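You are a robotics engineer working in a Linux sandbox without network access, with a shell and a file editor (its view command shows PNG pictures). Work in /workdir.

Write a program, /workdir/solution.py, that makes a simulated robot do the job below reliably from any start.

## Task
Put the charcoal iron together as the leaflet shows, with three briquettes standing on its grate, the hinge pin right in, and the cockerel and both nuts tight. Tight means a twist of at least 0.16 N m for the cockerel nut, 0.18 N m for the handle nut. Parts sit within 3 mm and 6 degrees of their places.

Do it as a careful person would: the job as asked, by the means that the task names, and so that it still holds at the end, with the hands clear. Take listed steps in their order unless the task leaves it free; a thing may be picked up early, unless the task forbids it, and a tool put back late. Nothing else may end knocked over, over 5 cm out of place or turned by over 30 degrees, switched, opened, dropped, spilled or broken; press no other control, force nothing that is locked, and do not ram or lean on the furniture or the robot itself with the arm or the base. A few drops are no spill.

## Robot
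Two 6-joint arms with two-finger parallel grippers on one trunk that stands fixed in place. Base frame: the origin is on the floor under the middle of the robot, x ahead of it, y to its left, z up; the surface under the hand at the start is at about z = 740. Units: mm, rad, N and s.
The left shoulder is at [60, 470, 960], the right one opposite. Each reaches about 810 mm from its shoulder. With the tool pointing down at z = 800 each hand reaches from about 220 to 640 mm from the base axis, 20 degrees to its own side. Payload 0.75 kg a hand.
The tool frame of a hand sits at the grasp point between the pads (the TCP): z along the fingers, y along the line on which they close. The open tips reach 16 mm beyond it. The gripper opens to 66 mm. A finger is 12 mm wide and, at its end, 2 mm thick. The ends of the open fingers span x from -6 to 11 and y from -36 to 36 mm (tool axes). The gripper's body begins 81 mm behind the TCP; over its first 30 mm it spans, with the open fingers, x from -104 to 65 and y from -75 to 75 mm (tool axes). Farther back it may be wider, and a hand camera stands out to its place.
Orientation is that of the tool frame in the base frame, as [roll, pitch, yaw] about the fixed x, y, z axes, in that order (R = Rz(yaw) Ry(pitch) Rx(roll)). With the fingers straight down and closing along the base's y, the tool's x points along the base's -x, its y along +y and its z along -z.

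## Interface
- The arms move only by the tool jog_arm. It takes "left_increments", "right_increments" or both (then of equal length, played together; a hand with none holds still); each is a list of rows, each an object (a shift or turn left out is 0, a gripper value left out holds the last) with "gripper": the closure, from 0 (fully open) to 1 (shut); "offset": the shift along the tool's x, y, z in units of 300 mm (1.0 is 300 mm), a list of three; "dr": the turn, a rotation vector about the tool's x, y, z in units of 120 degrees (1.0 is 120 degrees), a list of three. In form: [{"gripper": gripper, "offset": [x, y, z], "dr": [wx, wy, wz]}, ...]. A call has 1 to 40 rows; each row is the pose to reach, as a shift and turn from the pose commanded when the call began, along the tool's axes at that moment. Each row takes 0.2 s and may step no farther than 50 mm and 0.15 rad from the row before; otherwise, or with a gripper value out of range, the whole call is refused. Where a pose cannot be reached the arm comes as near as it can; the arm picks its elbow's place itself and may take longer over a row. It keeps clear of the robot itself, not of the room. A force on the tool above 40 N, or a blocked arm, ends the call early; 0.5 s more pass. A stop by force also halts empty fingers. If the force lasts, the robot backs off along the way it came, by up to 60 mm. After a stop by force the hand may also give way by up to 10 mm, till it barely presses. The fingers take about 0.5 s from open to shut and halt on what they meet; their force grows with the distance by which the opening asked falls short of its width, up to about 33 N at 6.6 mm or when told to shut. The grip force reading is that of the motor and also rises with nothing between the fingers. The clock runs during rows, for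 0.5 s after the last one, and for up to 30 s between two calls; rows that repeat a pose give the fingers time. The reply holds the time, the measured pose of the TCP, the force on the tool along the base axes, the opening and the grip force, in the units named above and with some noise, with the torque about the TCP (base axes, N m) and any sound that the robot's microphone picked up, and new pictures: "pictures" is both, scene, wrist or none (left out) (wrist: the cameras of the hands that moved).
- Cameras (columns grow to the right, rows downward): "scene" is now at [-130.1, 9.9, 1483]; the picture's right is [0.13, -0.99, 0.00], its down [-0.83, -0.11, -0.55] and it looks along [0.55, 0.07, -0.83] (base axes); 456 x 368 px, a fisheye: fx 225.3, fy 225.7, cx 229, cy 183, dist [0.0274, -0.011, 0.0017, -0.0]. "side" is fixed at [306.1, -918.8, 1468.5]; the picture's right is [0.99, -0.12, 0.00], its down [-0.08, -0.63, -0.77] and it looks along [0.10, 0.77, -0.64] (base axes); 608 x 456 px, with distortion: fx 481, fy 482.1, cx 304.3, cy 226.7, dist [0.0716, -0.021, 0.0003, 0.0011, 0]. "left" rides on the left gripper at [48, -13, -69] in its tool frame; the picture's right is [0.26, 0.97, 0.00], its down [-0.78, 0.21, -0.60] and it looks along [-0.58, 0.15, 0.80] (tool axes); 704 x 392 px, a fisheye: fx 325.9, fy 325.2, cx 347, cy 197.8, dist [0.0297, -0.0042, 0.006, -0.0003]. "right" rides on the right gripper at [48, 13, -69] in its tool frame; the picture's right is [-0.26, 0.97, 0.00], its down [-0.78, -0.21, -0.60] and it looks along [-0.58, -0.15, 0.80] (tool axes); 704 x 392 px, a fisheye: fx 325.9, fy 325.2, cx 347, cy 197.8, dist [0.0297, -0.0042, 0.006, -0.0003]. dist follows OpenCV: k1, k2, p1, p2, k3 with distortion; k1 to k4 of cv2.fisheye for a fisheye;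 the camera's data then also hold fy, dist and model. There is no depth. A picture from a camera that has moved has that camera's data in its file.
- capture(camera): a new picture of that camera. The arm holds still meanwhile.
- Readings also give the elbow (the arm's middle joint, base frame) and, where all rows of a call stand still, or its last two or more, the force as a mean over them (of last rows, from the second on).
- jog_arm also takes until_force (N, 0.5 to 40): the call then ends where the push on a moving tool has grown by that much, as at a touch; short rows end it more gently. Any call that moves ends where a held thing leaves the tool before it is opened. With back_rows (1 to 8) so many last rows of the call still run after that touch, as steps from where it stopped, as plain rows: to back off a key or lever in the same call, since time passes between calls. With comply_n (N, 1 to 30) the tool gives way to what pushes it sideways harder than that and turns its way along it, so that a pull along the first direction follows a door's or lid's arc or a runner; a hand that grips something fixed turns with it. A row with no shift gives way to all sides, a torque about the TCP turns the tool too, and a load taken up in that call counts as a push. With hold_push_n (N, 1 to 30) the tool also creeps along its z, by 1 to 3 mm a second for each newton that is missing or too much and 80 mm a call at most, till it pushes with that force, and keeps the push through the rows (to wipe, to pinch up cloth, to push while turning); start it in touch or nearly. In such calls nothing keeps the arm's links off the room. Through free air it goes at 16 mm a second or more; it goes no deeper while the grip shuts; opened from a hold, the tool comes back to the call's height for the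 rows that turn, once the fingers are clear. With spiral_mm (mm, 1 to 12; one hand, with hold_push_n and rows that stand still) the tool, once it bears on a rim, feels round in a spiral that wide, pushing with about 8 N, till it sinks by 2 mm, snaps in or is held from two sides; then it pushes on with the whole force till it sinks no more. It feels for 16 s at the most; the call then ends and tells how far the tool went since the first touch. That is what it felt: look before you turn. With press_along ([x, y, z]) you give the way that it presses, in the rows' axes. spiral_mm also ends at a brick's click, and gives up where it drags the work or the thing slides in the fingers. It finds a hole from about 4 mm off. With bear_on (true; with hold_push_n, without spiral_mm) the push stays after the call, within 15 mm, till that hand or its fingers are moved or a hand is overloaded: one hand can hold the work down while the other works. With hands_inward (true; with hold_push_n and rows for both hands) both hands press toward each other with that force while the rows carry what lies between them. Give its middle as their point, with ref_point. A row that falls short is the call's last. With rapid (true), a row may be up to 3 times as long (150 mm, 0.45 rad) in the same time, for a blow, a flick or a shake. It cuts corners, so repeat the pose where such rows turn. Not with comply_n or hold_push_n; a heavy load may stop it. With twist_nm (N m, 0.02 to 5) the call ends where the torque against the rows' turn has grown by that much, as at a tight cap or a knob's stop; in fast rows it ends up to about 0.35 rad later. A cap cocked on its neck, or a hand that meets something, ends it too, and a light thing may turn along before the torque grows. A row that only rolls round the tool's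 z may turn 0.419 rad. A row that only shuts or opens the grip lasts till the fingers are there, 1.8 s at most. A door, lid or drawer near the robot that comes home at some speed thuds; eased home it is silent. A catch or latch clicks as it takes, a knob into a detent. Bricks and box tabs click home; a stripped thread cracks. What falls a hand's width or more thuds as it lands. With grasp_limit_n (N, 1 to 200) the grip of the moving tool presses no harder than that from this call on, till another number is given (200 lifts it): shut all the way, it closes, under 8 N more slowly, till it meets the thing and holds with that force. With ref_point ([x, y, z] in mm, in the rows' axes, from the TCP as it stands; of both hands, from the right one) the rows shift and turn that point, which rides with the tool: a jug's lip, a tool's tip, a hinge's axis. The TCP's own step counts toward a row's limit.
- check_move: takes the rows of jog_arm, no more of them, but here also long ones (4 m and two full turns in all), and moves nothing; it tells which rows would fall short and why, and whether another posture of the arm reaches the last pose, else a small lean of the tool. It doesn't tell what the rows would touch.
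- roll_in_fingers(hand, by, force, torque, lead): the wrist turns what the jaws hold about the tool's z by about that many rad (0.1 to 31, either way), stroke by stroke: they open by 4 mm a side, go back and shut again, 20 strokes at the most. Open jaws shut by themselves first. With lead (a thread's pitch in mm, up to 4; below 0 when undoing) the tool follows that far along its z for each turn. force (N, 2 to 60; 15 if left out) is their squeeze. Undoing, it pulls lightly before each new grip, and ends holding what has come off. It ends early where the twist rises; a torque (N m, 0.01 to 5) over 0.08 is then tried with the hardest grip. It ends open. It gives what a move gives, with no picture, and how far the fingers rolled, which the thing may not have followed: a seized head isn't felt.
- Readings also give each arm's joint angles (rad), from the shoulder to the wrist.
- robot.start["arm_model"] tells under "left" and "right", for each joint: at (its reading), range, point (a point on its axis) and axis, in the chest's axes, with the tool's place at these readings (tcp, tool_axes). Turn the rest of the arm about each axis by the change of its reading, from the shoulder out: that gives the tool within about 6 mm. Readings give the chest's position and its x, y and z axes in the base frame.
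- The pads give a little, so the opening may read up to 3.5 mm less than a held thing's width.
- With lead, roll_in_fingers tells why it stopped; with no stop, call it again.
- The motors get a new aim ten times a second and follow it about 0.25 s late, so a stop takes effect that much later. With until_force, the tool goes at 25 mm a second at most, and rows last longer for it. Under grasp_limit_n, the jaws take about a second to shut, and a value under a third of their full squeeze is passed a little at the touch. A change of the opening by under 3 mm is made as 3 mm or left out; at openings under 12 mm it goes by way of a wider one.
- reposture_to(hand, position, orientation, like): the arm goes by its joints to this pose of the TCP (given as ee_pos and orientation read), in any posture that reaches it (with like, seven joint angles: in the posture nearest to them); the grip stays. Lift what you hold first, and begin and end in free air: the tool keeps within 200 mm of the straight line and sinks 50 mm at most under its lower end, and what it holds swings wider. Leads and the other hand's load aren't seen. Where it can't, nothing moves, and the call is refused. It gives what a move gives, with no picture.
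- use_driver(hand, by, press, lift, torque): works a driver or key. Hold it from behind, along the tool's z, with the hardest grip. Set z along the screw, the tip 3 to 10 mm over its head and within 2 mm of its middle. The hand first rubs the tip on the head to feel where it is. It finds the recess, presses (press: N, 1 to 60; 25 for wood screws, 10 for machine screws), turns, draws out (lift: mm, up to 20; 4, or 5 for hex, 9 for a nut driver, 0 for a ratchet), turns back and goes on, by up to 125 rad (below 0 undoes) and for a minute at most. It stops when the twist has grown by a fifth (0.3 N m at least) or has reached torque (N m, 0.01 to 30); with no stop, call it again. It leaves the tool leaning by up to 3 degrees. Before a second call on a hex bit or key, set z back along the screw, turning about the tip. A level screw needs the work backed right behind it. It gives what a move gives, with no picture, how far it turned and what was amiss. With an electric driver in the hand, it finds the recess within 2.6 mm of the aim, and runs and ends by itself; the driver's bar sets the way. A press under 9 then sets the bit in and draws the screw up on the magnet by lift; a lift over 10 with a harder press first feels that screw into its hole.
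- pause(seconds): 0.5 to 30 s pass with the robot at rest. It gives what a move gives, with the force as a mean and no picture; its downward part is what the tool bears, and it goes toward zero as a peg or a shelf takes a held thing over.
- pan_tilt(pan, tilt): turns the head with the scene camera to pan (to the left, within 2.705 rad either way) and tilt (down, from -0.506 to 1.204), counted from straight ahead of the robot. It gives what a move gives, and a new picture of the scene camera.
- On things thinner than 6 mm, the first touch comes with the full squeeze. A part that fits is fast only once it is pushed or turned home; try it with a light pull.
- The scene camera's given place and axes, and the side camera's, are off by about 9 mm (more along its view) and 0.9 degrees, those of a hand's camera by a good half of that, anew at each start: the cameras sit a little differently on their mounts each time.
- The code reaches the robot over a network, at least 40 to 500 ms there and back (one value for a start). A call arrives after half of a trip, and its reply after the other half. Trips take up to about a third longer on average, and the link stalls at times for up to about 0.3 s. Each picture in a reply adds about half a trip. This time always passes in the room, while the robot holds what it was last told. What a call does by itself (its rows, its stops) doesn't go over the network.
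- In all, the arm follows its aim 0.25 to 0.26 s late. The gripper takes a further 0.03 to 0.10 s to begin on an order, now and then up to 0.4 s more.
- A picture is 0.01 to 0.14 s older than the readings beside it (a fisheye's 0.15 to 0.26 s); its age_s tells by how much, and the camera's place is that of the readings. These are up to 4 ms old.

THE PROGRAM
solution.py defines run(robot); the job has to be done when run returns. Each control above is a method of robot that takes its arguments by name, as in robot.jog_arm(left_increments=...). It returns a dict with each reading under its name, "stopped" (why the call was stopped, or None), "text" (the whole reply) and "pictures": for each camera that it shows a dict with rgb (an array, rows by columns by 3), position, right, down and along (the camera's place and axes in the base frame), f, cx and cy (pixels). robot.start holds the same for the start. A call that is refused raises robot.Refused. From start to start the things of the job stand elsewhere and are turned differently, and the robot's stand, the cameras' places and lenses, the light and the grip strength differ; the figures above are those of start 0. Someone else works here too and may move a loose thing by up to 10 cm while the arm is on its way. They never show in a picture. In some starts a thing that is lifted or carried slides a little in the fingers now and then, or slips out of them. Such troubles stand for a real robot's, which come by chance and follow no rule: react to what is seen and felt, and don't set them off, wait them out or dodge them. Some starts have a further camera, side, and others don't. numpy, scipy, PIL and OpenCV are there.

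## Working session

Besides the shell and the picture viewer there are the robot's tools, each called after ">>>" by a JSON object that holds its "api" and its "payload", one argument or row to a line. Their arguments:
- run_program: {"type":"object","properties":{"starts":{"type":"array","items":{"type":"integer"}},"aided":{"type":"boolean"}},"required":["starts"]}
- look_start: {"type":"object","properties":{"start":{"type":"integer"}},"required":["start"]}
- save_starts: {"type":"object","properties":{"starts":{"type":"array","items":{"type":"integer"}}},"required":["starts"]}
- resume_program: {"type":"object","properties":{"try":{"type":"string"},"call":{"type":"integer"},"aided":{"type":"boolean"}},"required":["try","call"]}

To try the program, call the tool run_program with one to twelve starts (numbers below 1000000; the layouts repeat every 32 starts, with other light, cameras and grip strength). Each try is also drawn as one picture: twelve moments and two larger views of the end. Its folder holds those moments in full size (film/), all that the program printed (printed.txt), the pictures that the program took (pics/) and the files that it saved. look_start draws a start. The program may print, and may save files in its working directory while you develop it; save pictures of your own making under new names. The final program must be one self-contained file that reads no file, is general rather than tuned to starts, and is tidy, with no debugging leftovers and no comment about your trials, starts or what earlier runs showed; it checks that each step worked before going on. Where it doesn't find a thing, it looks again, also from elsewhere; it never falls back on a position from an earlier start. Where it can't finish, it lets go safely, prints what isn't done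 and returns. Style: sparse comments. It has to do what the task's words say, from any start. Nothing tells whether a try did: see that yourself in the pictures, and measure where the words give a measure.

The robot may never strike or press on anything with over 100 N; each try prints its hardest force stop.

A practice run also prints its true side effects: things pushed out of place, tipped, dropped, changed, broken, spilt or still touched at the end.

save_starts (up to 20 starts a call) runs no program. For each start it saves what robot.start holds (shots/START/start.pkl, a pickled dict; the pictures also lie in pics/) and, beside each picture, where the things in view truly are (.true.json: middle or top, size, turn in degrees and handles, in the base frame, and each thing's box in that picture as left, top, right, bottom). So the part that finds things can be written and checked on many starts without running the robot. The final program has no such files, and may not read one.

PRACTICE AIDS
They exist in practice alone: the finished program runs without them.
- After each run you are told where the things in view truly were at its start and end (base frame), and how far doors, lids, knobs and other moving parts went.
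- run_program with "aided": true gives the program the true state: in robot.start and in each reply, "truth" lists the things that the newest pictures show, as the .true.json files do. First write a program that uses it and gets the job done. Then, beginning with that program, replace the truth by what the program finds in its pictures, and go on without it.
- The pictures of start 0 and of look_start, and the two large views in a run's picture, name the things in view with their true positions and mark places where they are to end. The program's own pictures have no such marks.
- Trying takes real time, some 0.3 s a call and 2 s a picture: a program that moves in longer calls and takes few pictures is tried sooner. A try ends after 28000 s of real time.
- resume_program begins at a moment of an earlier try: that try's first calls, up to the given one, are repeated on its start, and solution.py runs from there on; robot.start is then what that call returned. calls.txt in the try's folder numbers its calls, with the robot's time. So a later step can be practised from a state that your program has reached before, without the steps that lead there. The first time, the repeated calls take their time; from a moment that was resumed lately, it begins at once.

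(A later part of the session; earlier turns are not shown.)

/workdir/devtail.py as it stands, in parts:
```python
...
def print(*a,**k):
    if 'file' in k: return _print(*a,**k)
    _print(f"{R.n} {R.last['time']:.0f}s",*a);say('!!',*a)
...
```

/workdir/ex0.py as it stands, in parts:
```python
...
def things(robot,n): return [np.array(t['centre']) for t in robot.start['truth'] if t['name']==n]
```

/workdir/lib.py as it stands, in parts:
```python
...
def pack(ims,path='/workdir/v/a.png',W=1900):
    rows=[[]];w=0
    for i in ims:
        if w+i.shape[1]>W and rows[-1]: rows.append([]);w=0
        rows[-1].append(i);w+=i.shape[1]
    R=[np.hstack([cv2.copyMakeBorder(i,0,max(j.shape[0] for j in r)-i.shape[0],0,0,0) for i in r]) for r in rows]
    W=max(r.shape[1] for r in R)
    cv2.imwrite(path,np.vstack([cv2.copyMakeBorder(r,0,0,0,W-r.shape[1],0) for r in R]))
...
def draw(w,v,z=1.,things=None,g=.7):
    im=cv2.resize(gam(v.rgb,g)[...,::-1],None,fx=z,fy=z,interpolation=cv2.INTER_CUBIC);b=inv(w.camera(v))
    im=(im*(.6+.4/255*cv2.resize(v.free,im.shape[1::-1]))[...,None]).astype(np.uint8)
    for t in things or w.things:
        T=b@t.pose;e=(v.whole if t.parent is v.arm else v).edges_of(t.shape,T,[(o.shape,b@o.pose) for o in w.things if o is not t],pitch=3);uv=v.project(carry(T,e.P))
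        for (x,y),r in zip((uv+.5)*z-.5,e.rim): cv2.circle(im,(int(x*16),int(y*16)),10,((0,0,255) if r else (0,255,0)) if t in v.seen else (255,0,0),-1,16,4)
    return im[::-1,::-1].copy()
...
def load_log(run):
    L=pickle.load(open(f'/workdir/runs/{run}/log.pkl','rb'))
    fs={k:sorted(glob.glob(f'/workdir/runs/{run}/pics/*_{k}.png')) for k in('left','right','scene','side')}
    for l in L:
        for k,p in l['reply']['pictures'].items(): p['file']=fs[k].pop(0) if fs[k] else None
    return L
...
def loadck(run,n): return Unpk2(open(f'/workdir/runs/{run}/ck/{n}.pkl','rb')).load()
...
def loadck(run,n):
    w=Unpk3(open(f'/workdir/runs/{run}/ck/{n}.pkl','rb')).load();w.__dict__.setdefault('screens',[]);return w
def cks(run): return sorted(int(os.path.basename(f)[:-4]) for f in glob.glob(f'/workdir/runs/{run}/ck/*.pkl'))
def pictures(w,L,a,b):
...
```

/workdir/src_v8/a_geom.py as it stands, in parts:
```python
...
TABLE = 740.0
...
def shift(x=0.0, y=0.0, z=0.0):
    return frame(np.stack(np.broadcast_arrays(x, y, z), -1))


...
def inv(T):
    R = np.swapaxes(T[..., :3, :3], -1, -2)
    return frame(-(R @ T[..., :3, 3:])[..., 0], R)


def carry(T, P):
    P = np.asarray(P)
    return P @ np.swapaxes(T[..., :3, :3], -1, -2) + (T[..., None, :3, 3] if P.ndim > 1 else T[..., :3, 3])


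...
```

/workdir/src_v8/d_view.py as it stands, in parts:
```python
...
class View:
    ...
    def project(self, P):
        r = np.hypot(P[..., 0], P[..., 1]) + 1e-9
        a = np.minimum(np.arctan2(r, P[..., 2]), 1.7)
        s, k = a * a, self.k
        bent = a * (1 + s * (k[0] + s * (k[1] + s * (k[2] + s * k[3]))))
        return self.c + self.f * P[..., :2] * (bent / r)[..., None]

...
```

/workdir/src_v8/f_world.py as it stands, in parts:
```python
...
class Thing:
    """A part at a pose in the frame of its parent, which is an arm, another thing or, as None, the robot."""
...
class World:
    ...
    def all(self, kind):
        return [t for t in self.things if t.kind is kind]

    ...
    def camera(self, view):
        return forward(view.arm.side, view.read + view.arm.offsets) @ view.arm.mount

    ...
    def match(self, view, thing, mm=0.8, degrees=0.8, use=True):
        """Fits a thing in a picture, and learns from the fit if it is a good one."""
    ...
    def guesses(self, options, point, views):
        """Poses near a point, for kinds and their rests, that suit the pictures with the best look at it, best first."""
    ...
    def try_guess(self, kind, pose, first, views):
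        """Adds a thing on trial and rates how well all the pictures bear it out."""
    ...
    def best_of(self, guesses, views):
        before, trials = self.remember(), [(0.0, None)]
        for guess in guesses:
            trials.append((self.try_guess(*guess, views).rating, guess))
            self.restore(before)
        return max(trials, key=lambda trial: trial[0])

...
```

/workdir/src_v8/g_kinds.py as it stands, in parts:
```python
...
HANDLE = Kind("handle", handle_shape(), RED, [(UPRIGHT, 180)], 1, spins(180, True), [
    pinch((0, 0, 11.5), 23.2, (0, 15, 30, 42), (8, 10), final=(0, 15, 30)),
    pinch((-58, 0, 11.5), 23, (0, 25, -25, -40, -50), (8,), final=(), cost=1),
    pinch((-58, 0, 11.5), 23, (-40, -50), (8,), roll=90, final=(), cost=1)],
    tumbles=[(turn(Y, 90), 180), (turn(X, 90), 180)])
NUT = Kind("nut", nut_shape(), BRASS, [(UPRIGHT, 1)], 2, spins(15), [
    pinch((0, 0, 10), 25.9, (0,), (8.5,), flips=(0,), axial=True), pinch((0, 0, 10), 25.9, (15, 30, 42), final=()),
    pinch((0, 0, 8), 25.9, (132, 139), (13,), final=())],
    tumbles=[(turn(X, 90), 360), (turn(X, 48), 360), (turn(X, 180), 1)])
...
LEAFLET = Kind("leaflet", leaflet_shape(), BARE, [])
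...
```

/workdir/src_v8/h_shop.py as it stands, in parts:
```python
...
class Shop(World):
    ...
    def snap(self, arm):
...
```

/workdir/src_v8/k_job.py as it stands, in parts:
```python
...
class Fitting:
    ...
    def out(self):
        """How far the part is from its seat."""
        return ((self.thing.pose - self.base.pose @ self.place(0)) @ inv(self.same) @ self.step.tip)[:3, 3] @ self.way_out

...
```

>>> {"api": "run_program", "payload": {
  "starts": [1,3,9,14],
  "aided": true
}}

```text
start 1: the program ran to its end; ended at 547 s after 168 calls; force stops 0; side effects: none; picture: runs/031_start1/film.png
truly, at the start (base frame, mm): charcoal iron body middle [499.0, 74.0, 787.0], turned 87.0 degrees; air shutter middle [546.0, -100.0, 746.0], turned -170.0 degrees; fire grate middle [478.0, 315.0, 768.0], turned -79.0 degrees; charcoal briquette middle [708.0, 392.0, 762.0], turned 78.0 degrees; charcoal briquette middle [611.0, 335.0, 762.0], turned -27.0 degrees; charcoal briquette middle [629.0, 267.0, 762.0], turned -24.0 degrees; iron lid middle [337.0, 234.0, 792.0], turned -89.0 degrees; hinge pin middle [445.0, -376.0, 756.0], turned -88.0 degrees; heat shield middle [563.0, -293.0, 759.0], turned -101.0 degrees; wooden handle middle [337.0, -48.0, 752.0], turned -140.0 degrees; short sleeve middle [488.0, -102.0, 750.0], turned 144.0 degrees; long sleeve middle [281.0, -149.0, 759.0], turned 130.0 degrees; short sleeve middle [287.0, -404.0, 750.0], turned 143.0 degrees; long sleeve middle [379.0, -246.0, 767.0], turned -101.0 degrees; cockerel nut middle [289.0, -256.0, 749.0], turned 35.0 degrees; handle nut middle [407.0, -484.0, 747.0], turned 113.0 degrees
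truly, at the end (base frame, mm): charcoal iron body middle [499.0, 74.0, 787.0], turned 87.0 degrees; air shutter middle [546.0, -100.0, 746.0], turned -170.0 degrees; fire grate middle [478.0, 315.0, 768.0], turned -79.0 degrees; charcoal briquette middle [708.0, 392.0, 762.0], turned 78.0 degrees; charcoal briquette middle [611.0, 335.0, 762.0], turned -27.0 degrees; charcoal briquette middle [629.0, 267.0, 762.0], turned -24.0 degrees; iron lid middle [337.0, 234.0, 792.0], turned -89.0 degrees; hinge pin middle [445.0, -376.0, 756.0], turned -88.0 degrees; heat shield middle [333.0, 31.0, 741.0], turned -150.0 degrees; wooden handle middle [370.0, -77.0, 752.0], turned -150.0 degrees; short sleeve middle [488.0, -102.0, 750.0], turned 144.0 degrees; long sleeve middle [281.0, -149.0, 759.0], turned 130.0 degrees; short sleeve middle [287.0, -404.0, 750.0], turned 143.0 degrees; long sleeve middle [379.0, -246.0, 767.0], turned -101.0 degrees; cockerel nut middle [289.0, -256.0, 749.0], turned 35.0 degrees; handle nut middle [574.0, -446.0, 747.0], turned 152.0 degrees
131 431s Trying again: the handle cannot be moved aside
131 431s Trying again: the handle cannot be moved aside
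131 431s Trying again: the handle cannot be moved aside
fitted 0 calls 168 t 546.8 cpu 75

start 3: the program ran to its end; ended at 571 s after 169 calls; force stops 0; side effects: none; picture: runs/031_start3/film.png
truly, at the start (base frame, mm): charcoal iron body middle [507.0, 108.0, 787.0], turned -100.0 degrees; air shutter middle [397.0, -450.0, 746.0], turned 53.0 degrees; fire grate middle [485.0, 343.0, 768.0], turned -81.0 degrees; charcoal briquette middle [554.0, 530.0, 762.0], turned -149.0 degrees; charcoal briquette middle [600.0, 455.0, 762.0], turned 72.0 degrees; charcoal briquette middle [586.0, 313.0, 762.0], turned 23.0 degrees; iron lid middle [319.0, 356.0, 792.0], turned -96.0 degrees; hinge pin middle [435.0, -299.0, 756.0], turned -86.0 degrees; heat shield middle [558.0, -241.0, 759.0], turned -107.0 degrees; wooden handle middle [318.0, 101.0, 752.0], turned 129.0 degrees; short sleeve middle [630.0, -66.0, 750.0], turned 56.0 degrees; long sleeve middle [323.0, -58.0, 759.0], turned -31.0 degrees; short sleeve middle [515.0, -438.0, 750.0], turned -128.0 degrees; long sleeve middle [384.0, -7.0, 759.0], turned 173.0 degrees; cockerel nut middle [304.0, -244.0, 752.0], turned 138.0 degrees; handle nut middle [537.0, -357.0, 747.0], turned 173.0 degrees
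truly, at the end (base frame, mm): charcoal iron body middle [507.0, 108.0, 787.0], turned -100.0 degrees; air shutter middle [397.0, -450.0, 746.0], turned 53.0 degrees; fire grate middle [485.0, 343.0, 768.0], turned -81.0 degrees; charcoal briquette middle [554.0, 530.0, 762.0], turned -149.0 degrees; charcoal briquette middle [600.0, 455.0, 762.0], turned 72.0 degrees; charcoal briquette middle [586.0, 313.0, 762.0], turned 23.0 degrees; iron lid middle [319.0, 356.0, 792.0], turned -96.0 degrees; hinge pin middle [435.0, -299.0, 756.0], turned -86.0 degrees; heat shield middle [453.0, -353.0, 749.0], turned 166.0 degrees; wooden handle middle [360.0, 197.0, 754.0], turned 122.0 degrees; short sleeve middle [630.0, -66.0, 750.0], turned 56.0 degrees; long sleeve middle [323.0, -58.0, 759.0], turned -31.0 degrees; short sleeve middle [515.0, -438.0, 750.0], turned -128.0 degrees; long sleeve middle [384.0, -7.0, 759.0], turned 173.0 degrees; cockerel nut middle [304.0, -244.0, 752.0], turned 138.0 degrees; handle nut middle [139.0, -164.0, 58.0], turned -168.0 degrees
96 320s Trying again: the shield did not come down on the table
105 337s Trying again: the shield did not come down on the table
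115 358s Trying again: the shield did not come down on the table
131 410s Trying again: the handle cannot be moved aside
131 410s Trying again: the handle cannot be moved aside
131 410s Trying again: the handle cannot be moved aside
153 493s Trying again: the right arm was halted: stopped in row 15 (right hand): the held thing left the tool; the commanded pose is now the measured one
156 503s Trying again: the nut is not where it was
169 571s Trying again: the nut cannot be moved aside
fitted 0 calls 169 t 570.9 cpu 80

start 9: the program ran to its end; ended at 430 s after 135 calls; force stops 0; side effects: ci nut0 on the floor; picture: runs/031_start9/film.png
truly, at the start (base frame, mm): charcoal iron body middle [566.0, 26.0, 787.0], turned -89.0 degrees; air shutter middle [593.0, -155.0, 746.0], turned 103.0 degrees; fire grate middle [455.0, 353.0, 768.0], turned 77.0 degrees; charcoal briquette middle [637.0, 401.0, 762.0], turned 79.0 degrees; charcoal briquette middle [489.0, 201.0, 762.0], turned 81.0 degrees; charcoal briquette middle [684.0, 269.0, 762.0], turned -155.0 degrees; iron lid middle [303.0, 261.0, 792.0], turned -93.0 degrees; hinge pin middle [448.0, -352.0, 756.0], turned -83.0 degrees; heat shield middle [560.0, -290.0, 759.0], turned -90.0 degrees; wooden handle middle [376.0, -2.0, 752.0], turned 156.0 degrees; short sleeve middle [541.0, -397.0, 750.0], turned 24.0 degrees; long sleeve middle [335.0, -116.0, 759.0], turned 116.0 degrees; short sleeve middle [341.0, -70.0, 750.0], turned -5.0 degrees; long sleeve middle [430.0, -125.0, 759.0], turned 61.0 degrees; cockerel nut middle [366.0, -534.0, 749.0], turned -88.0 degrees; handle nut middle [296.0, -475.0, 747.0], turned 0.0 degrees
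truly, at the end (base frame, mm): charcoal iron body middle [566.0, 26.0, 787.0], turned -89.0 degrees; air shutter middle [593.0, -155.0, 746.0], turned 103.0 degrees; fire grate middle [455.0, 353.0, 768.0], turned 77.0 degrees; charcoal briquette middle [637.0, 401.0, 762.0], turned 79.0 degrees; charcoal briquette middle [489.0, 201.0, 762.0], turned 81.0 degrees; charcoal briquette middle [684.0, 269.0, 762.0], turned -155.0 degrees; iron lid middle [303.0, 261.0, 792.0], turned -93.0 degrees; hinge pin middle [448.0, -352.0, 756.0], turned -83.0 degrees; heat shield middle [482.0, -482.0, 741.0], turned 180.0 degrees; wooden handle middle [385.0, 15.0, 752.0], turned -152.0 degrees; short sleeve middle [541.0, -397.0, 750.0], turned 24.0 degrees; long sleeve middle [335.0, -116.0, 759.0], turned 116.0 degrees; short sleeve middle [341.0, -70.0, 750.0], turned -5.0 degrees; long sleeve middle [430.0, -125.0, 759.0], turned 61.0 degrees; cockerel nut middle [366.0, -534.0, 749.0], turned -88.0 degrees; handle nut middle [-25.0, -390.0, 7.0], turned -10.0 degrees
74 239s Scenario: the right arm was halted: stopped in row 1 (right hand): the held thing left the tool; the commanded pose is now the measured one
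90 286s Scenario: the left arm was halted: stopped in row 15 (left hand): the held thing left the tool; the commanded pose is now the measured one
fitted 0 calls 135 t 429.9 cpu 64

start 14: the program ran to its end; ended at 386 s after 127 calls; force stops 0; side effects: none; picture: runs/031_start14/film.png
truly, at the start (base frame, mm): charcoal iron body middle [533.0, 98.0, 787.0], turned -178.0 degrees; air shutter middle [643.0, -325.0, 746.0], turned 40.0 degrees; fire grate middle [488.0, 337.0, 768.0], turned 76.0 degrees; charcoal briquette middle [723.0, 419.0, 762.0], turned 113.0 degrees; charcoal briquette middle [629.0, 391.0, 762.0], turned -139.0 degrees; charcoal briquette middle [643.0, 229.0, 762.0], turned -69.0 degrees; iron lid middle [320.0, 325.0, 792.0], turned -85.0 degrees; hinge pin middle [431.0, -267.0, 756.0], turned -84.0 degrees; heat shield middle [544.0, -140.0, 759.0], turned -74.0 degrees; wooden handle middle [282.0, 100.0, 752.0], turned 82.0 degrees; short sleeve middle [396.0, 6.0, 750.0], turned -178.0 degrees; long sleeve middle [373.0, -205.0, 767.0], turned 173.0 degrees; short sleeve middle [575.0, -7.0, 750.0], turned -82.0 degrees; long sleeve middle [334.0, 74.0, 759.0], turned 67.0 degrees; cockerel nut middle [368.0, -326.0, 755.0], turned -73.0 degrees; handle nut middle [462.0, -409.0, 747.0], turned -68.0 degrees
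truly, at the end (base frame, mm): charcoal iron body middle [533.0, 98.0, 787.0], turned -178.0 degrees; air shutter middle [643.0, -325.0, 746.0], turned 40.0 degrees; fire grate middle [488.0, 337.0, 768.0], turned 76.0 degrees; charcoal briquette middle [723.0, 419.0, 762.0], turned 113.0 degrees; charcoal briquette middle [629.0, 391.0, 762.0], turned -139.0 degrees; charcoal briquette middle [643.0, 229.0, 762.0], turned -69.0 degrees; iron lid middle [320.0, 325.0, 792.0], turned -85.0 degrees; hinge pin middle [431.0, -267.0, 756.0], turned -84.0 degrees; heat shield middle [369.0, -452.0, 741.0], turned -30.0 degrees; wooden handle middle [295.0, 45.0, 752.0], turned 80.0 degrees; short sleeve middle [396.0, 6.0, 750.0], turned -178.0 degrees; long sleeve middle [373.0, -205.0, 767.0], turned 173.0 degrees; short sleeve middle [575.0, -7.0, 750.0], turned -82.0 degrees; long sleeve middle [334.0, 74.0, 759.0], turned 67.0 degrees; cockerel nut middle [368.0, -326.0, 755.0], turned -73.0 degrees; handle nut middle [462.0, -409.0, 747.0], turned -68.0 degrees
94 301s Scenario: the handle seems to have moved
fitted 0 calls 127 t 385.7 cpu 58
```

```bash
cd /workdir; for s in 1 3 9 14; do echo "--- $s"; grep -E "DROPPED|FOUND|RIGHTED|scrutinize|!!|no chain|plan|close|bear|lost" runs/031_start$s/trace.txt | cut -c1-190; done
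```

```text
--- 1
51 212s close r gap24.1 F[-5. -1.  2.] w25.9
55 223s lost nut[ 429. -522.  849.]
56 225s DROPPED handle nut [ 430.  -510.   747.4] [([439.0, -567.0, 747.0], 180, 177)]
60 246s scrutinize nut[ 441. -570.  747.] 0.8 [0. 0. 1.]
60 246s FOUND nut[ 443. -572.  747.] [0. 0. 1.] [([439.0, -567.0, 747.0], 180, 177)]
60 246s plan nut[ 443. -572.  747.] r15@[ 443. -572.] r15@[ 430. -540.]
67 265s close r gap24.8 F[-1. -1. 10.] w25.9
68 267s plan nut[ 439. -571.  798.] r15@[ 439. -571.] r17@[ 400. -540.]
73 276s bear r gap24.8 F[-5.  0. 16.] -0.7 [-0.3  0.4 -2.8]
76 281s RIGHTED nut[ 400. -540.  747.] [ 0. -0.  1.] [([399.0, -536.0, 747.0], 180, 177)]
86 300s bear r gap65.8 F[1. 0. 3.] -6.5 [-0.9 -0.6 -2.5]
87 301s close r gap53.5 F[-9. -2.  4.] w54
91 312s lost shield[ 604. -421.  760.]
92 315s DROPPED heat shield [ 610. -420.  741.] [([601.0, -417.0, 741.0], 0, 1)]
96 331s scrutinize shield[ 605. -421.  741.] 0.8 [0. 0. 1.]
96 331s FOUND shield[ 605. -421.  741.] [-0.  0.  1.] [([601.0, -417.0, 741.0], 0, 1)]
96 331s plan shield[ 605. -421.  741.] r0@[ 605. -421.] r0@[340.  30.]
103 346s bear r gap65.8 F[-14.  -2.   7.] -3.2 [-0.7 -0.2 -1.8]
104 347s close r gap53.5 F[-7. -1.  5.] w54
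105 350s plan shield[ 606. -420.  791.] r0@[ 606. -420.] r0@[340.  30.]
112 371s bear r gap53.5 F[ -4. -10.   6.] -0.7 [-0.5  0.6 -2.8]
115 375s RIGHTED shield[339.  28. 741.] [0. 0. 1.] [([333.0, 31.0, 741.0], 0, -150)]
122 394s close r gap22.0 F[0. 0. 2.] w23.2
125 403s lost handle[ 398. -121.  823.]
126 405s DROPPED wooden handle [ 400.  -120.   751.6] [([370.0, -77.0, 752.0], 90, -150)]
131 431s scrutinize handle[376. -80. 752.] 0.5 [0. 1. 0.]
131 431s FOUND handle[378. -79. 752.] [0. 1. 0.] [([370.0, -77.0, 752.0], 90, -150)]
131 431s plan handle[378. -79. 752.] NONE
131 431s !! Trying again: the handle cannot be moved aside
131 431s FOUND handle[378. -79. 752.] [0. 1. 0.] [([370.0, -77.0, 752.0], 90, -150)]
131 431s plan handle[378. -79. 752.] NONE
131 431s !! Trying again: the handle cannot be moved aside
131 431s FOUND handle[378. -79. 752.] [0. 1. 0.] [([370.0, -77.0, 752.0], 90, -150)]
131 431s plan handle[378. -79. 752.] NONE
131 431s !! Trying again: the handle cannot be moved aside
139 457s close r gap24.8 F[-7.  0.  4.] w25.9
143 469s lost nut[ 618. -413.  813.]
144 471s DROPPED handle nut [ 610.  -420.   747.4] [([650.0, -393.0, 747.0], 0, 90)]
147 485s scrutinize nut[ 654. -399.  747.] 0.7 [0. 0. 1.]
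147 485s FOUND nut[ 654. -399.  747.] [-0. -0.  1.] [([650.0, -393.0, 747.0], 0, 90)]
147 485s plan nut[ 654. -399.  747.] r15@[ 654. -399.] r15@[ 580. -420.]
156 515s close r gap24.1 F[-10.  -1.   2.] w25.9
157 517s plan nut[ 656. -401.  800.] r15@[ 656. -401.] r16@[ 580. -450.]
165 542s bear r gap24.1 F[-8. -1.  7.] -0.5 [-1.1  0.6 -3. ]
168 547s RIGHTED nut[ 580. -451.  747.] [-0.  0.  1.] [([574.0, -446.0, 747.0], 0, 152)]
--- 3
29 134s close r gap24.7 F[-8. -2.  2.] w25.9
33 150s lost nut[528. -90. 847.]
34 152s DROPPED handle nut [520.  -90.  747.4] [([541.0, -92.0, 747.0], 0, -23)]
37 166s scrutinize nut[537. -90. 748.] 0.8 [0. 0. 1.]
37 166s FOUND nut[538. -90. 747.] [-0.  0.  1.] [([541.0, -92.0, 747.0], 0, -23)]
37 166s plan nut[538. -90. 747.] r15@[538. -90.] r15@[310.   0.]
45 192s close r gap24.3 F[-4. -3.  3.] w25.9
46 194s plan nut[535. -91. 797.] r14@[535. -91.] r16@[310.   0.]
51 206s bear r gap24.3 F[-4. -7.  5.] -0.2 [-0.5 -1.  -3.3]
54 211s RIGHTED nut[311.   2. 747.] [-0. -0.  1.] [([316.0, 2.0, 747.0], 0, 11)]
64 236s bear r gap66.1 F[-10.  -4.   2.] -8.4 [-0.4  0.4 -0.6]
65 238s close r gap53.2 F[ 1. -1.  4.] w54
68 246s lost shield[519. -91. 766.]
69 248s DROPPED heat shield [520. -90. 741.] [([522.0, -94.0, 745.0], 3, -151)]
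74 269s scrutinize shield[518. -92. 745.] 0.8 [0. 0. 1.]
74 269s FOUND shield[519. -91. 746.] [-0.1  0.   1. ] [([522.0, -94.0, 745.0], 3, -151)]
74 269s plan shield[519. -91. 746.] r12@[519. -91.] r15@[ 580. -360.]
84 296s bear r gap66.1 F[-11. -10.   7.] -5.9 [-0.5 -0.3 -3.1]
85 297s close r gap53.2 F[-7. -6.  5.] w54
86 300s plan shield[515. -93. 792.] NONE
95 318s bear r gap53.2 F[-4.  1.  3.] -9.3 [-1.3  0.5 -1.7]
96 320s !! Trying again: the shield did not come down on the table
96 320s FOUND shield[ 486. -510.  799.] [-0.3 -0.   1. ] [([485.0, -512.0, 799.0], 9, 180)]
96 320s plan shield[ 486. -510.  799.] NONE
104 335s bear r gap53.2 F[0. 1. 2.] -9.5 [-1.6 -0.7 -1.5]
105 337s !! Trying again: the shield did not come down on the table
105 337s FOUND shield[ 547. -360.  798.] [-0.3  0.   1. ] [([547.0, -363.0, 798.0], 8, 180)]
105 337s plan shield[ 547. -360.  798.] NONE
114 356s bear r gap53.2 F[-3. -0.  9.] -9.9 [-0.6  0.1 -1.1]
115 358s !! Trying again: the shield did not come down on the table
123 379s close l gap21.7 F[-0.  0.  6.] w23.2
126 387s lost handle[340. 185. 823.]
127 390s DROPPED wooden handle [340.  180.  751.6] [([360.0, 197.0, 754.0], 1, 122)]
131 410s scrutinize handle[354. 198. 752.] 0.6 [0. 1. 0.]
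131 410s FOUND handle[354. 198. 752.] [0. 1. 0.] [([360.0, 197.0, 754.0], 1, 122)]
131 410s plan handle[354. 198. 752.] NONE
131 410s !! Trying again: the handle cannot be moved aside
131 410s FOUND handle[354. 198. 752.] [0. 1. 0.] [([360.0, 197.0, 754.0], 1, 122)]
131 410s plan handle[354. 198. 752.] NONE
131 410s !! Trying again: the handle cannot be moved aside
131 410s FOUND handle[354. 198. 752.] [0. 1. 0.] [([360.0, 197.0, 754.0], 1, 122)]
131 410s plan handle[354. 198. 752.] NONE
131 410s !! Trying again: the handle cannot be moved aside
137 426s close l gap23.6 F[-2.  4.  2.] w25.9
141 439s lost nut[273.  85. 818.]
142 442s DROPPED handle nut [280.   90.  747.4] [([139.0, -164.0, 58.0], 90, -168)]
150 478s FOUND nut[ 626. -476.  747.] [-0.  0.  1.] [([139.0, -164.0, 58.0], 90, -168)]
150 478s plan nut[ 626. -476.  747.] r42@[ 626. -476.] r42@[370.  60.]
153 493s !! Trying again: the right arm was halted: stopped in row 15 (right hand): the held thing left the tool; the commanded pose is now the measured one
153 493s FOUND nut[ 626. -476.  747.] [-0.  0.  1.] [([139.0, -164.0, 58.0], 90, -168)]
153 493s plan nut[ 626. -476.  747.] r15@[ 626. -476.] r15@[310.  30.]
156 503s lost nut[ 626. -476.  747.]
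156 503s !! Trying again: the nut is not where it was
167 560s scrutinize nut[ 627. -475.  747.] 0.8 [0. 0. 1.]
169 571s scrutinize nut[ 511. -378.  751.] 0.0 None
169 571s FOUND nut[ 511. -378.  751.] [-0.   0.7  0.7] [([139.0, -164.0, 58.0], 90, -168)]
169 571s plan nut[ 511. -378.  751.] NONE
169 571s !! Trying again: the nut cannot be moved aside
--- 9
32 130s close r gap24.1 F[1. 0. 8.] w25.9
35 140s lost nut[ 275. -428.  847.]
36 142s DROPPED handle nut [ 280.  -420.   747.4] [([250.0, -470.0, 747.0], 180, -114)]
41 161s scrutinize nut[ 252. -469.  751.] 0.8 [ 0.  0. -1.]
41 161s FOUND nut[ 253. -470.  747.] [ 0.  0. -1.] [([250.0, -470.0, 747.0], 180, -114)]
41 161s plan nut[ 253. -470.  747.] r41@[ 253. -470.] r51@[ 310. -480.]
49 182s close r gap24.1 F[-1. -1.  6.] w25.9
50 184s plan nut[ 253. -470.  801.] r41@[ 253. -470.] r51@[ 310. -480.]
56 199s bear r gap24.1 F[-6. -0.  9.] -1.2 [-0.2 -0.4 -2.3]
59 204s RIGHTED nut[ 311. -480.  753.] [0.5 0.9 0. ] [([307.0, -480.0, 752.0], 90, 120)]
70 230s bear r gap65.9 F[-2. -1.  2.] -7.9 [ 0.7 -0.4 -1.1]
71 231s close r gap53.3 F[-4. -1.  4.] w54
74 239s !! Scenario: the right arm was halted: stopped in row 1 (right hand): the held thing left the tool; the commanded pose is now the measured one
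74 239s lost shield[ 489. -481.  804.]
79 253s scrutinize shield[ 486. -481.  741.] 0.8 [0. 0. 1.]
88 279s close l gap22.2 F[-2.  4.  4.] w23.2
90 286s !! Scenario: the left arm was halted: stopped in row 15 (left hand): the held thing left the tool; the commanded pose is now the measured one
90 286s lost handle[385.  46. 808.]
96 315s scrutinize handle[388.  17. 752.] 0.6 [0. 1. 0.]
104 336s close r gap24.8 F[-5.  0.  5.] w25.9
107 345s lost nut[ 271. -412.  816.]
108 347s DROPPED handle nut [ 280.  -420.   747.4] [([-25.0, -390.0, 7.0], 180, -10)]
115 377s FOUND nut[ 734. -332.  747.] [-0. -0.  1.] [([-25.0, -390.0, 7.0], 180, -10)]
115 377s plan nut[ 734. -332.  747.] r30@[ 734. -332.] r30@[ 610. -420.]
123 399s close r gap24.1 F[-12.  -3.   6.] w25.9
124 401s plan nut[ 733. -332.  800.] r29@[ 733. -332.] r29@[ 610. -420.]
132 426s bear r gap24.1 F[0. 0. 5.] 0.7 [-1.8 -0.9 -4.2]
135 430s RIGHTED nut[ 611. -420.  747.] [0. 0. 1.] [([-25.0, -390.0, 7.0], 180, -10)]
--- 14
29 131s close r gap24.2 F[-5. -2.  4.] w25.9
33 144s lost nut[ 519. -322.  846.]
34 146s DROPPED handle nut [ 520.  -330.   747.4] [([462.0, -409.0, 747.0], 0, -68)]
38 162s scrutinize nut[ 520. -311.  747.] 0.8 [0. 0. 1.]
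38 162s FOUND nut[ 520. -311.  747.] [-0.  0.  1.] [([462.0, -409.0, 747.0], 0, -68)]
38 162s plan nut[ 520. -311.  747.] r0@[ 520. -311.] r0@[ 520. -360.]
45 184s close r gap24.8 F[0. 0. 5.] w25.9
46 186s plan nut[ 519. -310.  800.] r0@[ 519. -310.] r1@[ 520. -360.]
51 196s bear r gap24.8 F[-6. -2.  9.] 0.7 [-1.1 -0.1 -4.2]
54 200s RIGHTED nut[ 521. -360.  747.] [0. 0. 1.] [([462.0, -409.0, 747.0], 0, -68)]
64 221s bear r gap65.8 F[-2.  0.  1.] -8.2 [ 0.3 -0.8 -0.8]
65 223s close r gap53.3 F[8. 4. 5.] w54
68 233s lost shield[ 365. -451.  756.]
69 235s DROPPED heat shield [ 370. -450.  741.] [([366.0, -453.0, 741.0], 0, 0)]
72 250s scrutinize shield[ 367. -451.  741.] 0.8 [0. 0. 1.]
72 250s FOUND shield[ 367. -452.  741.] [-0. -0.  1.] [([366.0, -453.0, 741.0], 0, 0)]
72 250s plan shield[ 367. -452.  741.] r15@[ 367. -452.] r15@[ 370. -450.]
79 266s bear r gap65.7 F[-7. -2. 13.] -1.8 [-0.3  0.9 -3.2]
80 268s close r gap53.3 F[-4.  0. 14.] w54
81 270s plan shield[ 367. -451.  793.] r15@[ 367. -451.] r15@[ 370. -450.]
86 280s bear r gap53.3 F[-7. -0. 14.] -0.1 [-0.1  0.8 -3.4]
89 285s RIGHTED shield[ 370. -451.  741.] [-0. -0.  1.] [([369.0, -452.0, 741.0], 0, -30)]
94 301s !! Scenario: the handle seems to have moved
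102 321s close r gap24.8 F[-4. -0.  3.] w25.9
106 333s lost nut[ 551. -264.  815.]
107 336s DROPPED handle nut [ 550.  -270.   747.4] [([462.0, -409.0, 747.0], 0, -68)]
111 351s scrutinize nut[ 541. -206.  747.] 0.8 [0. 0. 1.]
111 351s FOUND nut[ 542. -206.  747.] [ 0. -0.  1.] [([462.0, -409.0, 747.0], 0, -68)]
111 351s plan nut[ 542. -206.  747.] r15@[ 542. -206.] r15@[ 550. -270.]
117 366s close r gap24.1 F[1. 0. 6.] w25.9
118 369s plan nut[ 540. -207.  798.] r15@[ 540. -207.] r16@[ 550. -270.]
124 381s bear r gap24.1 F[-2. -1. 10.] -2.4 [-2.2 -0.1 -3.6]
127 386s RIGHTED nut[ 552. -270.  747.] [-0. -0.  1.] [([462.0, -409.0, 747.0], 0, -68)]
```

```bash
cd /workdir && sed -n 60,140p lib.py; cat sheet.py; grep -nE "^(5[5-9]|6[0-8]) " runs/031_start1/trace.txt | cut -c1-160
```

```text
        if isinstance(o,Grip) and id(o) in GRIPID: return 'G',GRIPID[id(o)]
class Unpk(pickle.Unpickler):
    def find_class(s,m,n): return globals()[n] if n in('Job','Planner','Arm','Thing','Grip') else Job if n=='Dry' else super().find_class(m,n)
    def persistent_load(s,p):
        K={k.name:k for k in KINDS}
        return K[p[1]] if p[0]=='K' else K[p[1]].shape if p[0]=='S' else K[p[1][0]].grips[p[1][1]] if p[0]=='G' else None
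KINDS=[k for f in FAMILIES for k in f]+[STAND,LEAFLET]
GRIPID={id(g):(k.name,i) for k in KINDS for i,g in enumerate(k.grips)}
def dump(w,path):
    for a in w.arms: a.reply=dict(a.reply,pictures={})
    Pk(open(path,'wb')).dump(w)
def why(w,t,pose=None,way=None,top=6):
    pose=t.pose if pose is None else pose;k=t.kind;rows=[]
    for arm in w.arms:
        for g in w.grips(k,arm):
            if way is not None and not g.final: continue
            c=effort(arm,pose@k.same@g.T,g.opening,k.weight)
            for s in np.argsort(c)[:24]:
                if np.isfinite(c[s]):
                    e,gaps=w.hindrance(arm,t,pose@k.same[s],g,LIFTS if way is None else way,())
                    worst=sorted(gaps.items(),key=lambda x:x[1])[:2]
                    rows.append((c[s]+e if np.isfinite(e) else 99-min(gaps.values(),default=-50),f"{arm.name[0]} g{k.grips.index(g)} w{g.width} lean{angle((pose@k.same[s]@g.T)[:3,2],-Z):.0f} c{c[s]:.1f} e{e:.1f} "+' '.join(f"{'table' if o is None else 'platform' if o is PLATFORM else o.kind.name}{v:.1f}" for o,v in worst)))
    print(' ',k.name,carry(pose,k.shape.centre).round(),len(rows),'options');[print('    ',r[1]) for r in sorted(rows)[:top]]
def load(path): return Unpk(open(path,'rb')).load()
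def topview(w,extra=(),z=.6):
    im=cv2.cvtColor(np.uint8(150+100*(w.inland>0)),cv2.COLOR_GRAY2BGR);im=cv2.resize(im,None,fx=3*z,fy=3*z)
    px=lambda P:np.int32(cell_of(P)*3*z)
    for t in w.things: cv2.fillConvexPoly(im,cv2.convexHull(px(carry(t.pose,t.shape.corners))),[(60,60,60),(200,120,0),(0,170,220),(0,0,200),(130,180,230),(255,255,255)][t.kind.tone]) if t.kind in FIXED else 0
    for t in w.things: cv2.fillConvexPoly(im,cv2.convexHull(px(carry(t.pose,t.shape.corners))),[(60,60,60),(200,120,0),(0,170,220),(0,0,200),(130,180,230),(255,255,255)][t.kind.tone]) if t.kind not in FIXED else 0
    for P,c in extra: cv2.polylines(im,[cv2.convexHull(px(P))],True,c,1)
    return im.transpose(1,0,2)[::-1,::-1][:,int(120*z):-int(120*z)].copy()
class Unpk2(Unpk):
    def persistent_load(s,p): return globals()[p[1]] if p[0]=='C' else KINDS[[k.name for k in KINDS].index(p[1][0])].grips[0] if p[0]=='G' else super().persistent_load(p)
def loadck(run,n): return Unpk2(open(f'/workdir/runs/{run}/ck/{n}.pkl','rb')).load()
def rectify(v,T,xs,ys,z,k=8):
    x,y=np.meshgrid(np.arange(xs[0],xs[1],1/k),np.arange(ys[1],ys[0],-1/k));uv=v.project(carry(T,np.dstack([x,y,0*x+z]).reshape(-1,3))).reshape(*x.shape,2)
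    im=cv2.remap(gam(v.rgb)[...,::-1].copy(),np.float32(uv),None,cv2.INTER_CUBIC)
    for a in range(int(np.ceil(xs[0]/10))*10,xs[1],10): cv2.line(im,((a-xs[0])*k,0),((a-xs[0])*k,12),(0,0,255));cv2.putText(im,str(a),((a-xs[0])*k+2,24),0,.45,(0,0,255))
    for a in range(int(np.ceil(ys[0]/10))*10,ys[1],10): cv2.line(im,(0,(ys[1]-a)*k),(12,(ys[1]-a)*k),(0,0,255));cv2.putText(im,str(a),(14,(ys[1]-a)*k),0,.45,(0,0,255))
    return im
class Unpk3(Unpk2):
    def persistent_load(s,p): return STEPS[p[1]] if p[0]=='T' else [k for k in KINDS if k.name==p[1][0]][0].grips[p[1][1]] if p[0]=='G' else super().persistent_load(p)
    def find_class(s,m,n): return globals()[n] if n=='Fitting' else super().find_class(m,n)
def loadck(run,n):
    w=Unpk3(open(f'/workdir/runs/{run}/ck/{n}.pkl','rb')).load();w.__dict__.setdefault('screens',[]);return w
def cks(run): return sorted(int(os.path.basename(f)[:-4]) for f in glob.glob(f'/workdir/runs/{run}/ck/*.pkl'))
def pictures(w,L,a,b):
    "yields (n,arm) with the logged reply taken, for the calls a<n<=b that have a picture"
    for l in L:
        if a<l['n']<=b:
            r=with_rgb(l)
            for arm in w.arms: arm.take(r)
            for k in r['pictures']:
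                if k in('left','right'): yield l['n'],w.arms[k=='right']
import sys,cv2,numpy as np,glob
# sheet.py run n1,n2,.. [crop x0,y0,x1,y1 of 1056x588] [scale]
run=glob.glob(f'/workdir/runs/{sys.argv[1]}*')[0] if '_' not in sys.argv[1] else f'/workdir/runs/{sys.argv[1]}'
c=list(map(int,sys.argv[3].split(','))) if len(sys.argv)>3 else [230,60,830,520];z=float(sys.argv[4]) if len(sys.argv)>4 else 1
ims=[]
for n in sys.argv[2].split(','):
    im=cv2.imread(f'{run}/dbg/{int(n):04d}.jpg')[c[1]:c[3],c[0]:c[2]];im=cv2.resize(im,None,fx=z,fy=z,interpolation=cv2.INTER_AREA if z<1 else cv2.INTER_CUBIC).copy()
    cv2.putText(im,n,(5,20),0,.7,(255,255,255),2);ims.append(im)
k=max(1,1850//ims[0].shape[1]);k=min(k,len(ims));ims+=[ims[0]*0]*(-len(ims)%k)
cv2.imwrite('/workdir/v/a.png',np.vstack([np.hstack(ims[i:i+k]) for i in range(0,len(ims),k)]))
12:55 223s lost nut[ 429. -522.  849.]
13:56 225s look r
14:56 225s DROPPED handle nut [ 430.  -510.   747.4] [([439.0, -567.0, 747.0], 180, 177)]
15:57 229s identify missing ['hinge pin']
16:58 234s identify missing []
17:60 246s scrutinize nut[ 441. -570.  747.] 0.8 [0. 0. 1.]
18:60 246s FOUND nut[ 443. -572.  747.] [0. 0. 1.] [([439.0, -567.0, 747.0], 180, 177)]
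19:60 246s plan nut[ 443. -572.  747.] r15@[ 443. -572.] r15@[ 430. -540.]
20:62 257s look r nut:0.71/1.00[-2.8 -0.6  0.8][-0.1  3.1 -0.4]
21:63 259s look r nut:0.71/1.00[ 0.6  0.  -1. ][-1.5 -1.7  0.1]
22:64 261s look r nut:0.64/1.00[ 0.5 -0.2 -1.1][-0.6 -1.9 -0.6]
23:66 264s reached r gap35.7 F[ 1.  1. 10.] [-0.5 -0.9 -1.7]
24:67 265s close r gap24.8 F[-1. -1. 10.] w25.9
25:68 267s look r nut:0.59/0.90[ 2.8 -1.2 -2.9][-2.9 -8.8 -0. ]
26:68 267s plan nut[ 439. -571.  798.] r15@[ 439. -571.] r17@[ 400. -540.]
```

```bash
cd /workdir && cat > scr.py <<'E'
# offline replay of scrutinize
exec(open('/workdir/lib.py').read())
CASES=[('031_start1',60,NUT,(441,-570),'down'),('031_start1',147,NUT,(654,-399),'up'),('031_start3',37,NUT,(537,-90),'up'),('031_start9',41,NUT,(252,-469),'down'),
 ('031_start14',38,NUT,(520,-311),'?'),('031_start14',111,NUT,(541,-206),'?'),('031_start3',167,NUT,(627,-475),'up'),
 ('031_start1',131,HANDLE,(376,-80),'side'),('031_start3',131,HANDLE,(354,198),'up'),('031_start9',96,HANDLE,(388,17),'?')]
def setup(run,n,kind,p):
    L=load_log(run);c=max(k for k in cks(run) if k<n);w=loadck(run,c);V=[]
    for a in w.arms: a.held=None
    for t in [t for t in w.all(kind) if kind is not NUT]: w.things.remove(t)
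    for m,arm in pictures(w,L,n-4,n): V.append(w.snap(arm))
    V=V[-2:]
    for v in V:
        for t in w.things:
            if t.kind not in(LEAFLET,kind): w.match(v,t)
    for t in w.all(kind): w.things.remove(t)
    return w,V
def crop(w,v,t,k=4,r=50,lines=True):
    uv=v.project(carry(inv(w.camera(v)),t.centre));im=draw(w,v,k,[t] if lines else [Thing(NUT,shift(z=-999),None)]);H,W=im.shape[:2]
    return cv2.getRectSubPix(im,(2*r*k,2*r*k if r<60 else r*k*3//2),(W-uv[0]*k,H-uv[1]*k))
if __name__=='__main__':
  ims=[]
  for run,n,kind,p,true in [CASES[int(i)] for i in sys.argv[1].split(',')]:
    w,V=setup(run,n,kind,p);out=[];best=(0,None)
    for rest in kind.rests+kind.tumbles:
        r,g=w.best_of(w.guesses([(kind,[rest])],np.r_[p,TABLE+10],V),V);out.append(round(r,2));best=max(best,(r,g),key=lambda b:b[0])
    print(run,n,kind.name,true,out)
    t=w.try_guess(*best[1],V)
    for v in V: ims+=[crop(w,v,t,*((3,38) if kind is NUT else (1,210)),lines=l) for l in(0,1)]
  pack(ims)
E
OMP_NUM_THREADS=1 python3 scr.py 0,1,2,3,4,5,6
```

```text
031_start1 60 nut down [np.float64(0.79), np.float64(0.28), np.float64(0.36), np.float64(0.78)]
031_start1 147 nut up [np.float64(0.74), np.float64(0.39), np.float64(0.52), np.float64(0.58)]
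031_start3 37 nut up [np.float64(0.78), np.float64(0.42), np.float64(0.53), np.float64(0.52)]
031_start9 41 nut down [np.float64(0.77), np.float64(0.28), np.float64(0.39), np.float64(0.79)]
031_start14 38 nut ? [np.float64(0.81), np.float64(0.48), np.float64(0.45), np.float64(0.3)]
031_start14 111 nut ? [np.float64(0.46), np.float64(0.27), np.float64(0.33), np.float64(0.74)]
031_start3 167 nut up [np.float64(0.78), np.float64(0.49), np.float64(0.57), np.float64(0.67)]
```

View /workdir/v/a.png

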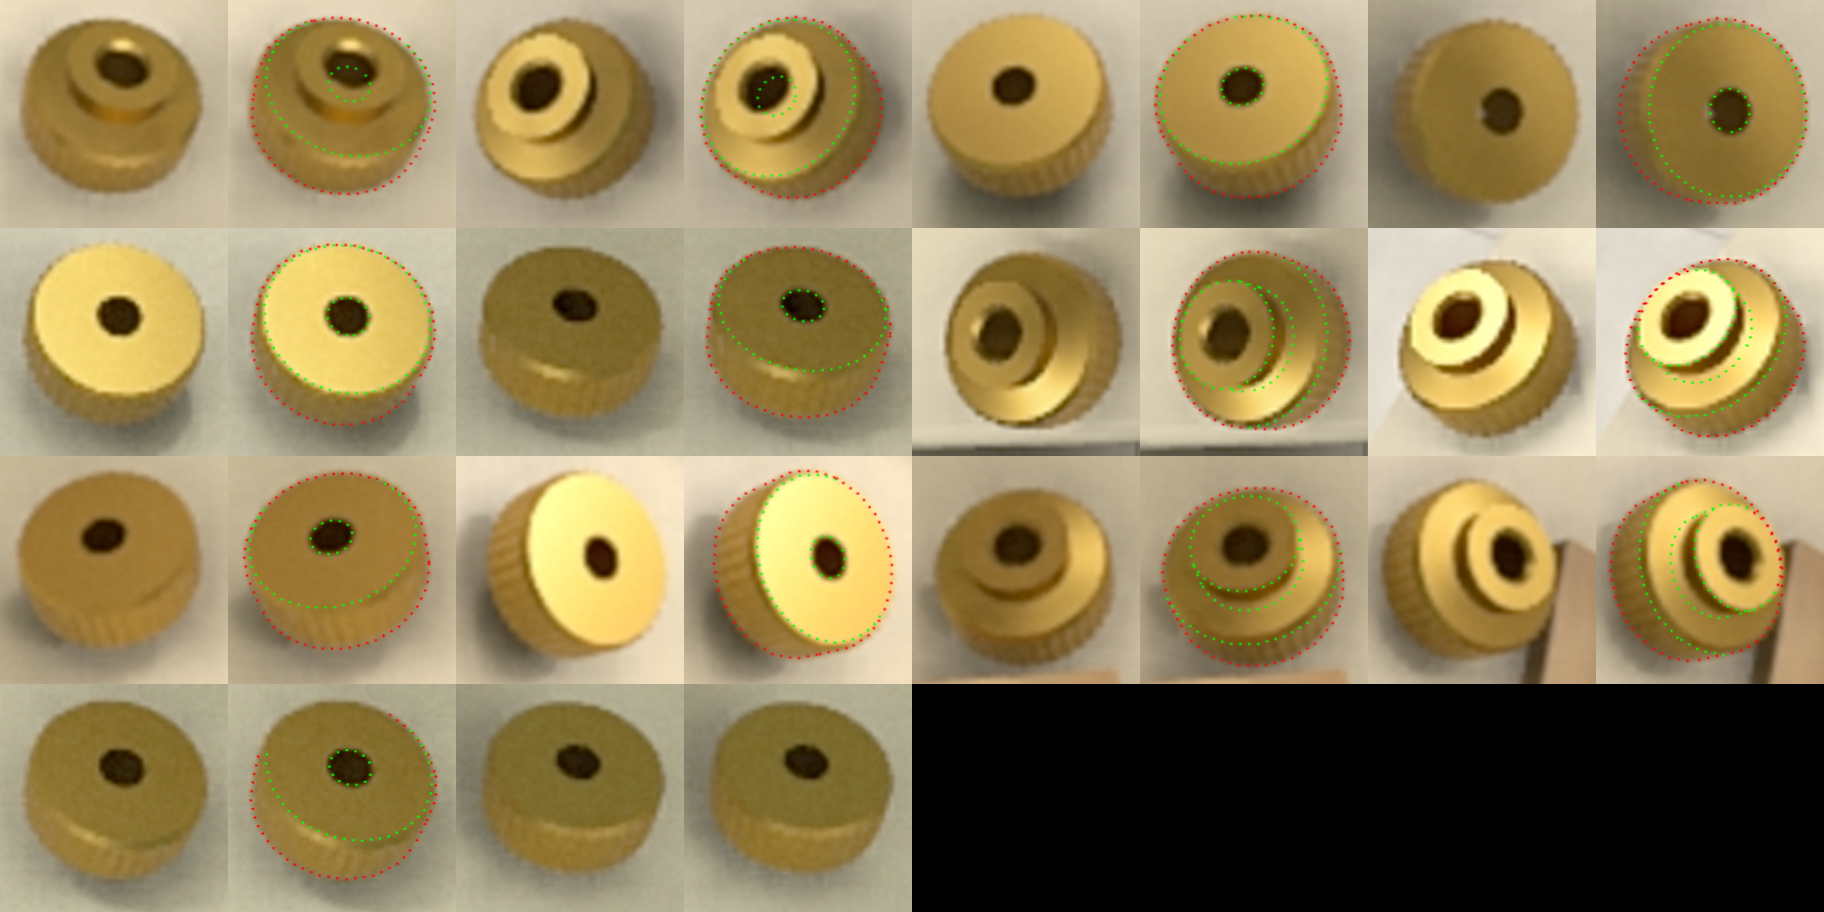

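```bash
cd /workdir && OMP_NUM_THREADS=1 python3 scr.py 7,8,9
```

```text
031_start1 131 handle side [np.float64(0.47), 0.0, np.float64(0.49)]
031_start3 131 handle up [np.float64(0.62), 0.0, np.float64(0.64)]
031_start9 96 handle ? [np.float64(0.62), 0.0, np.float64(0.64)]
```

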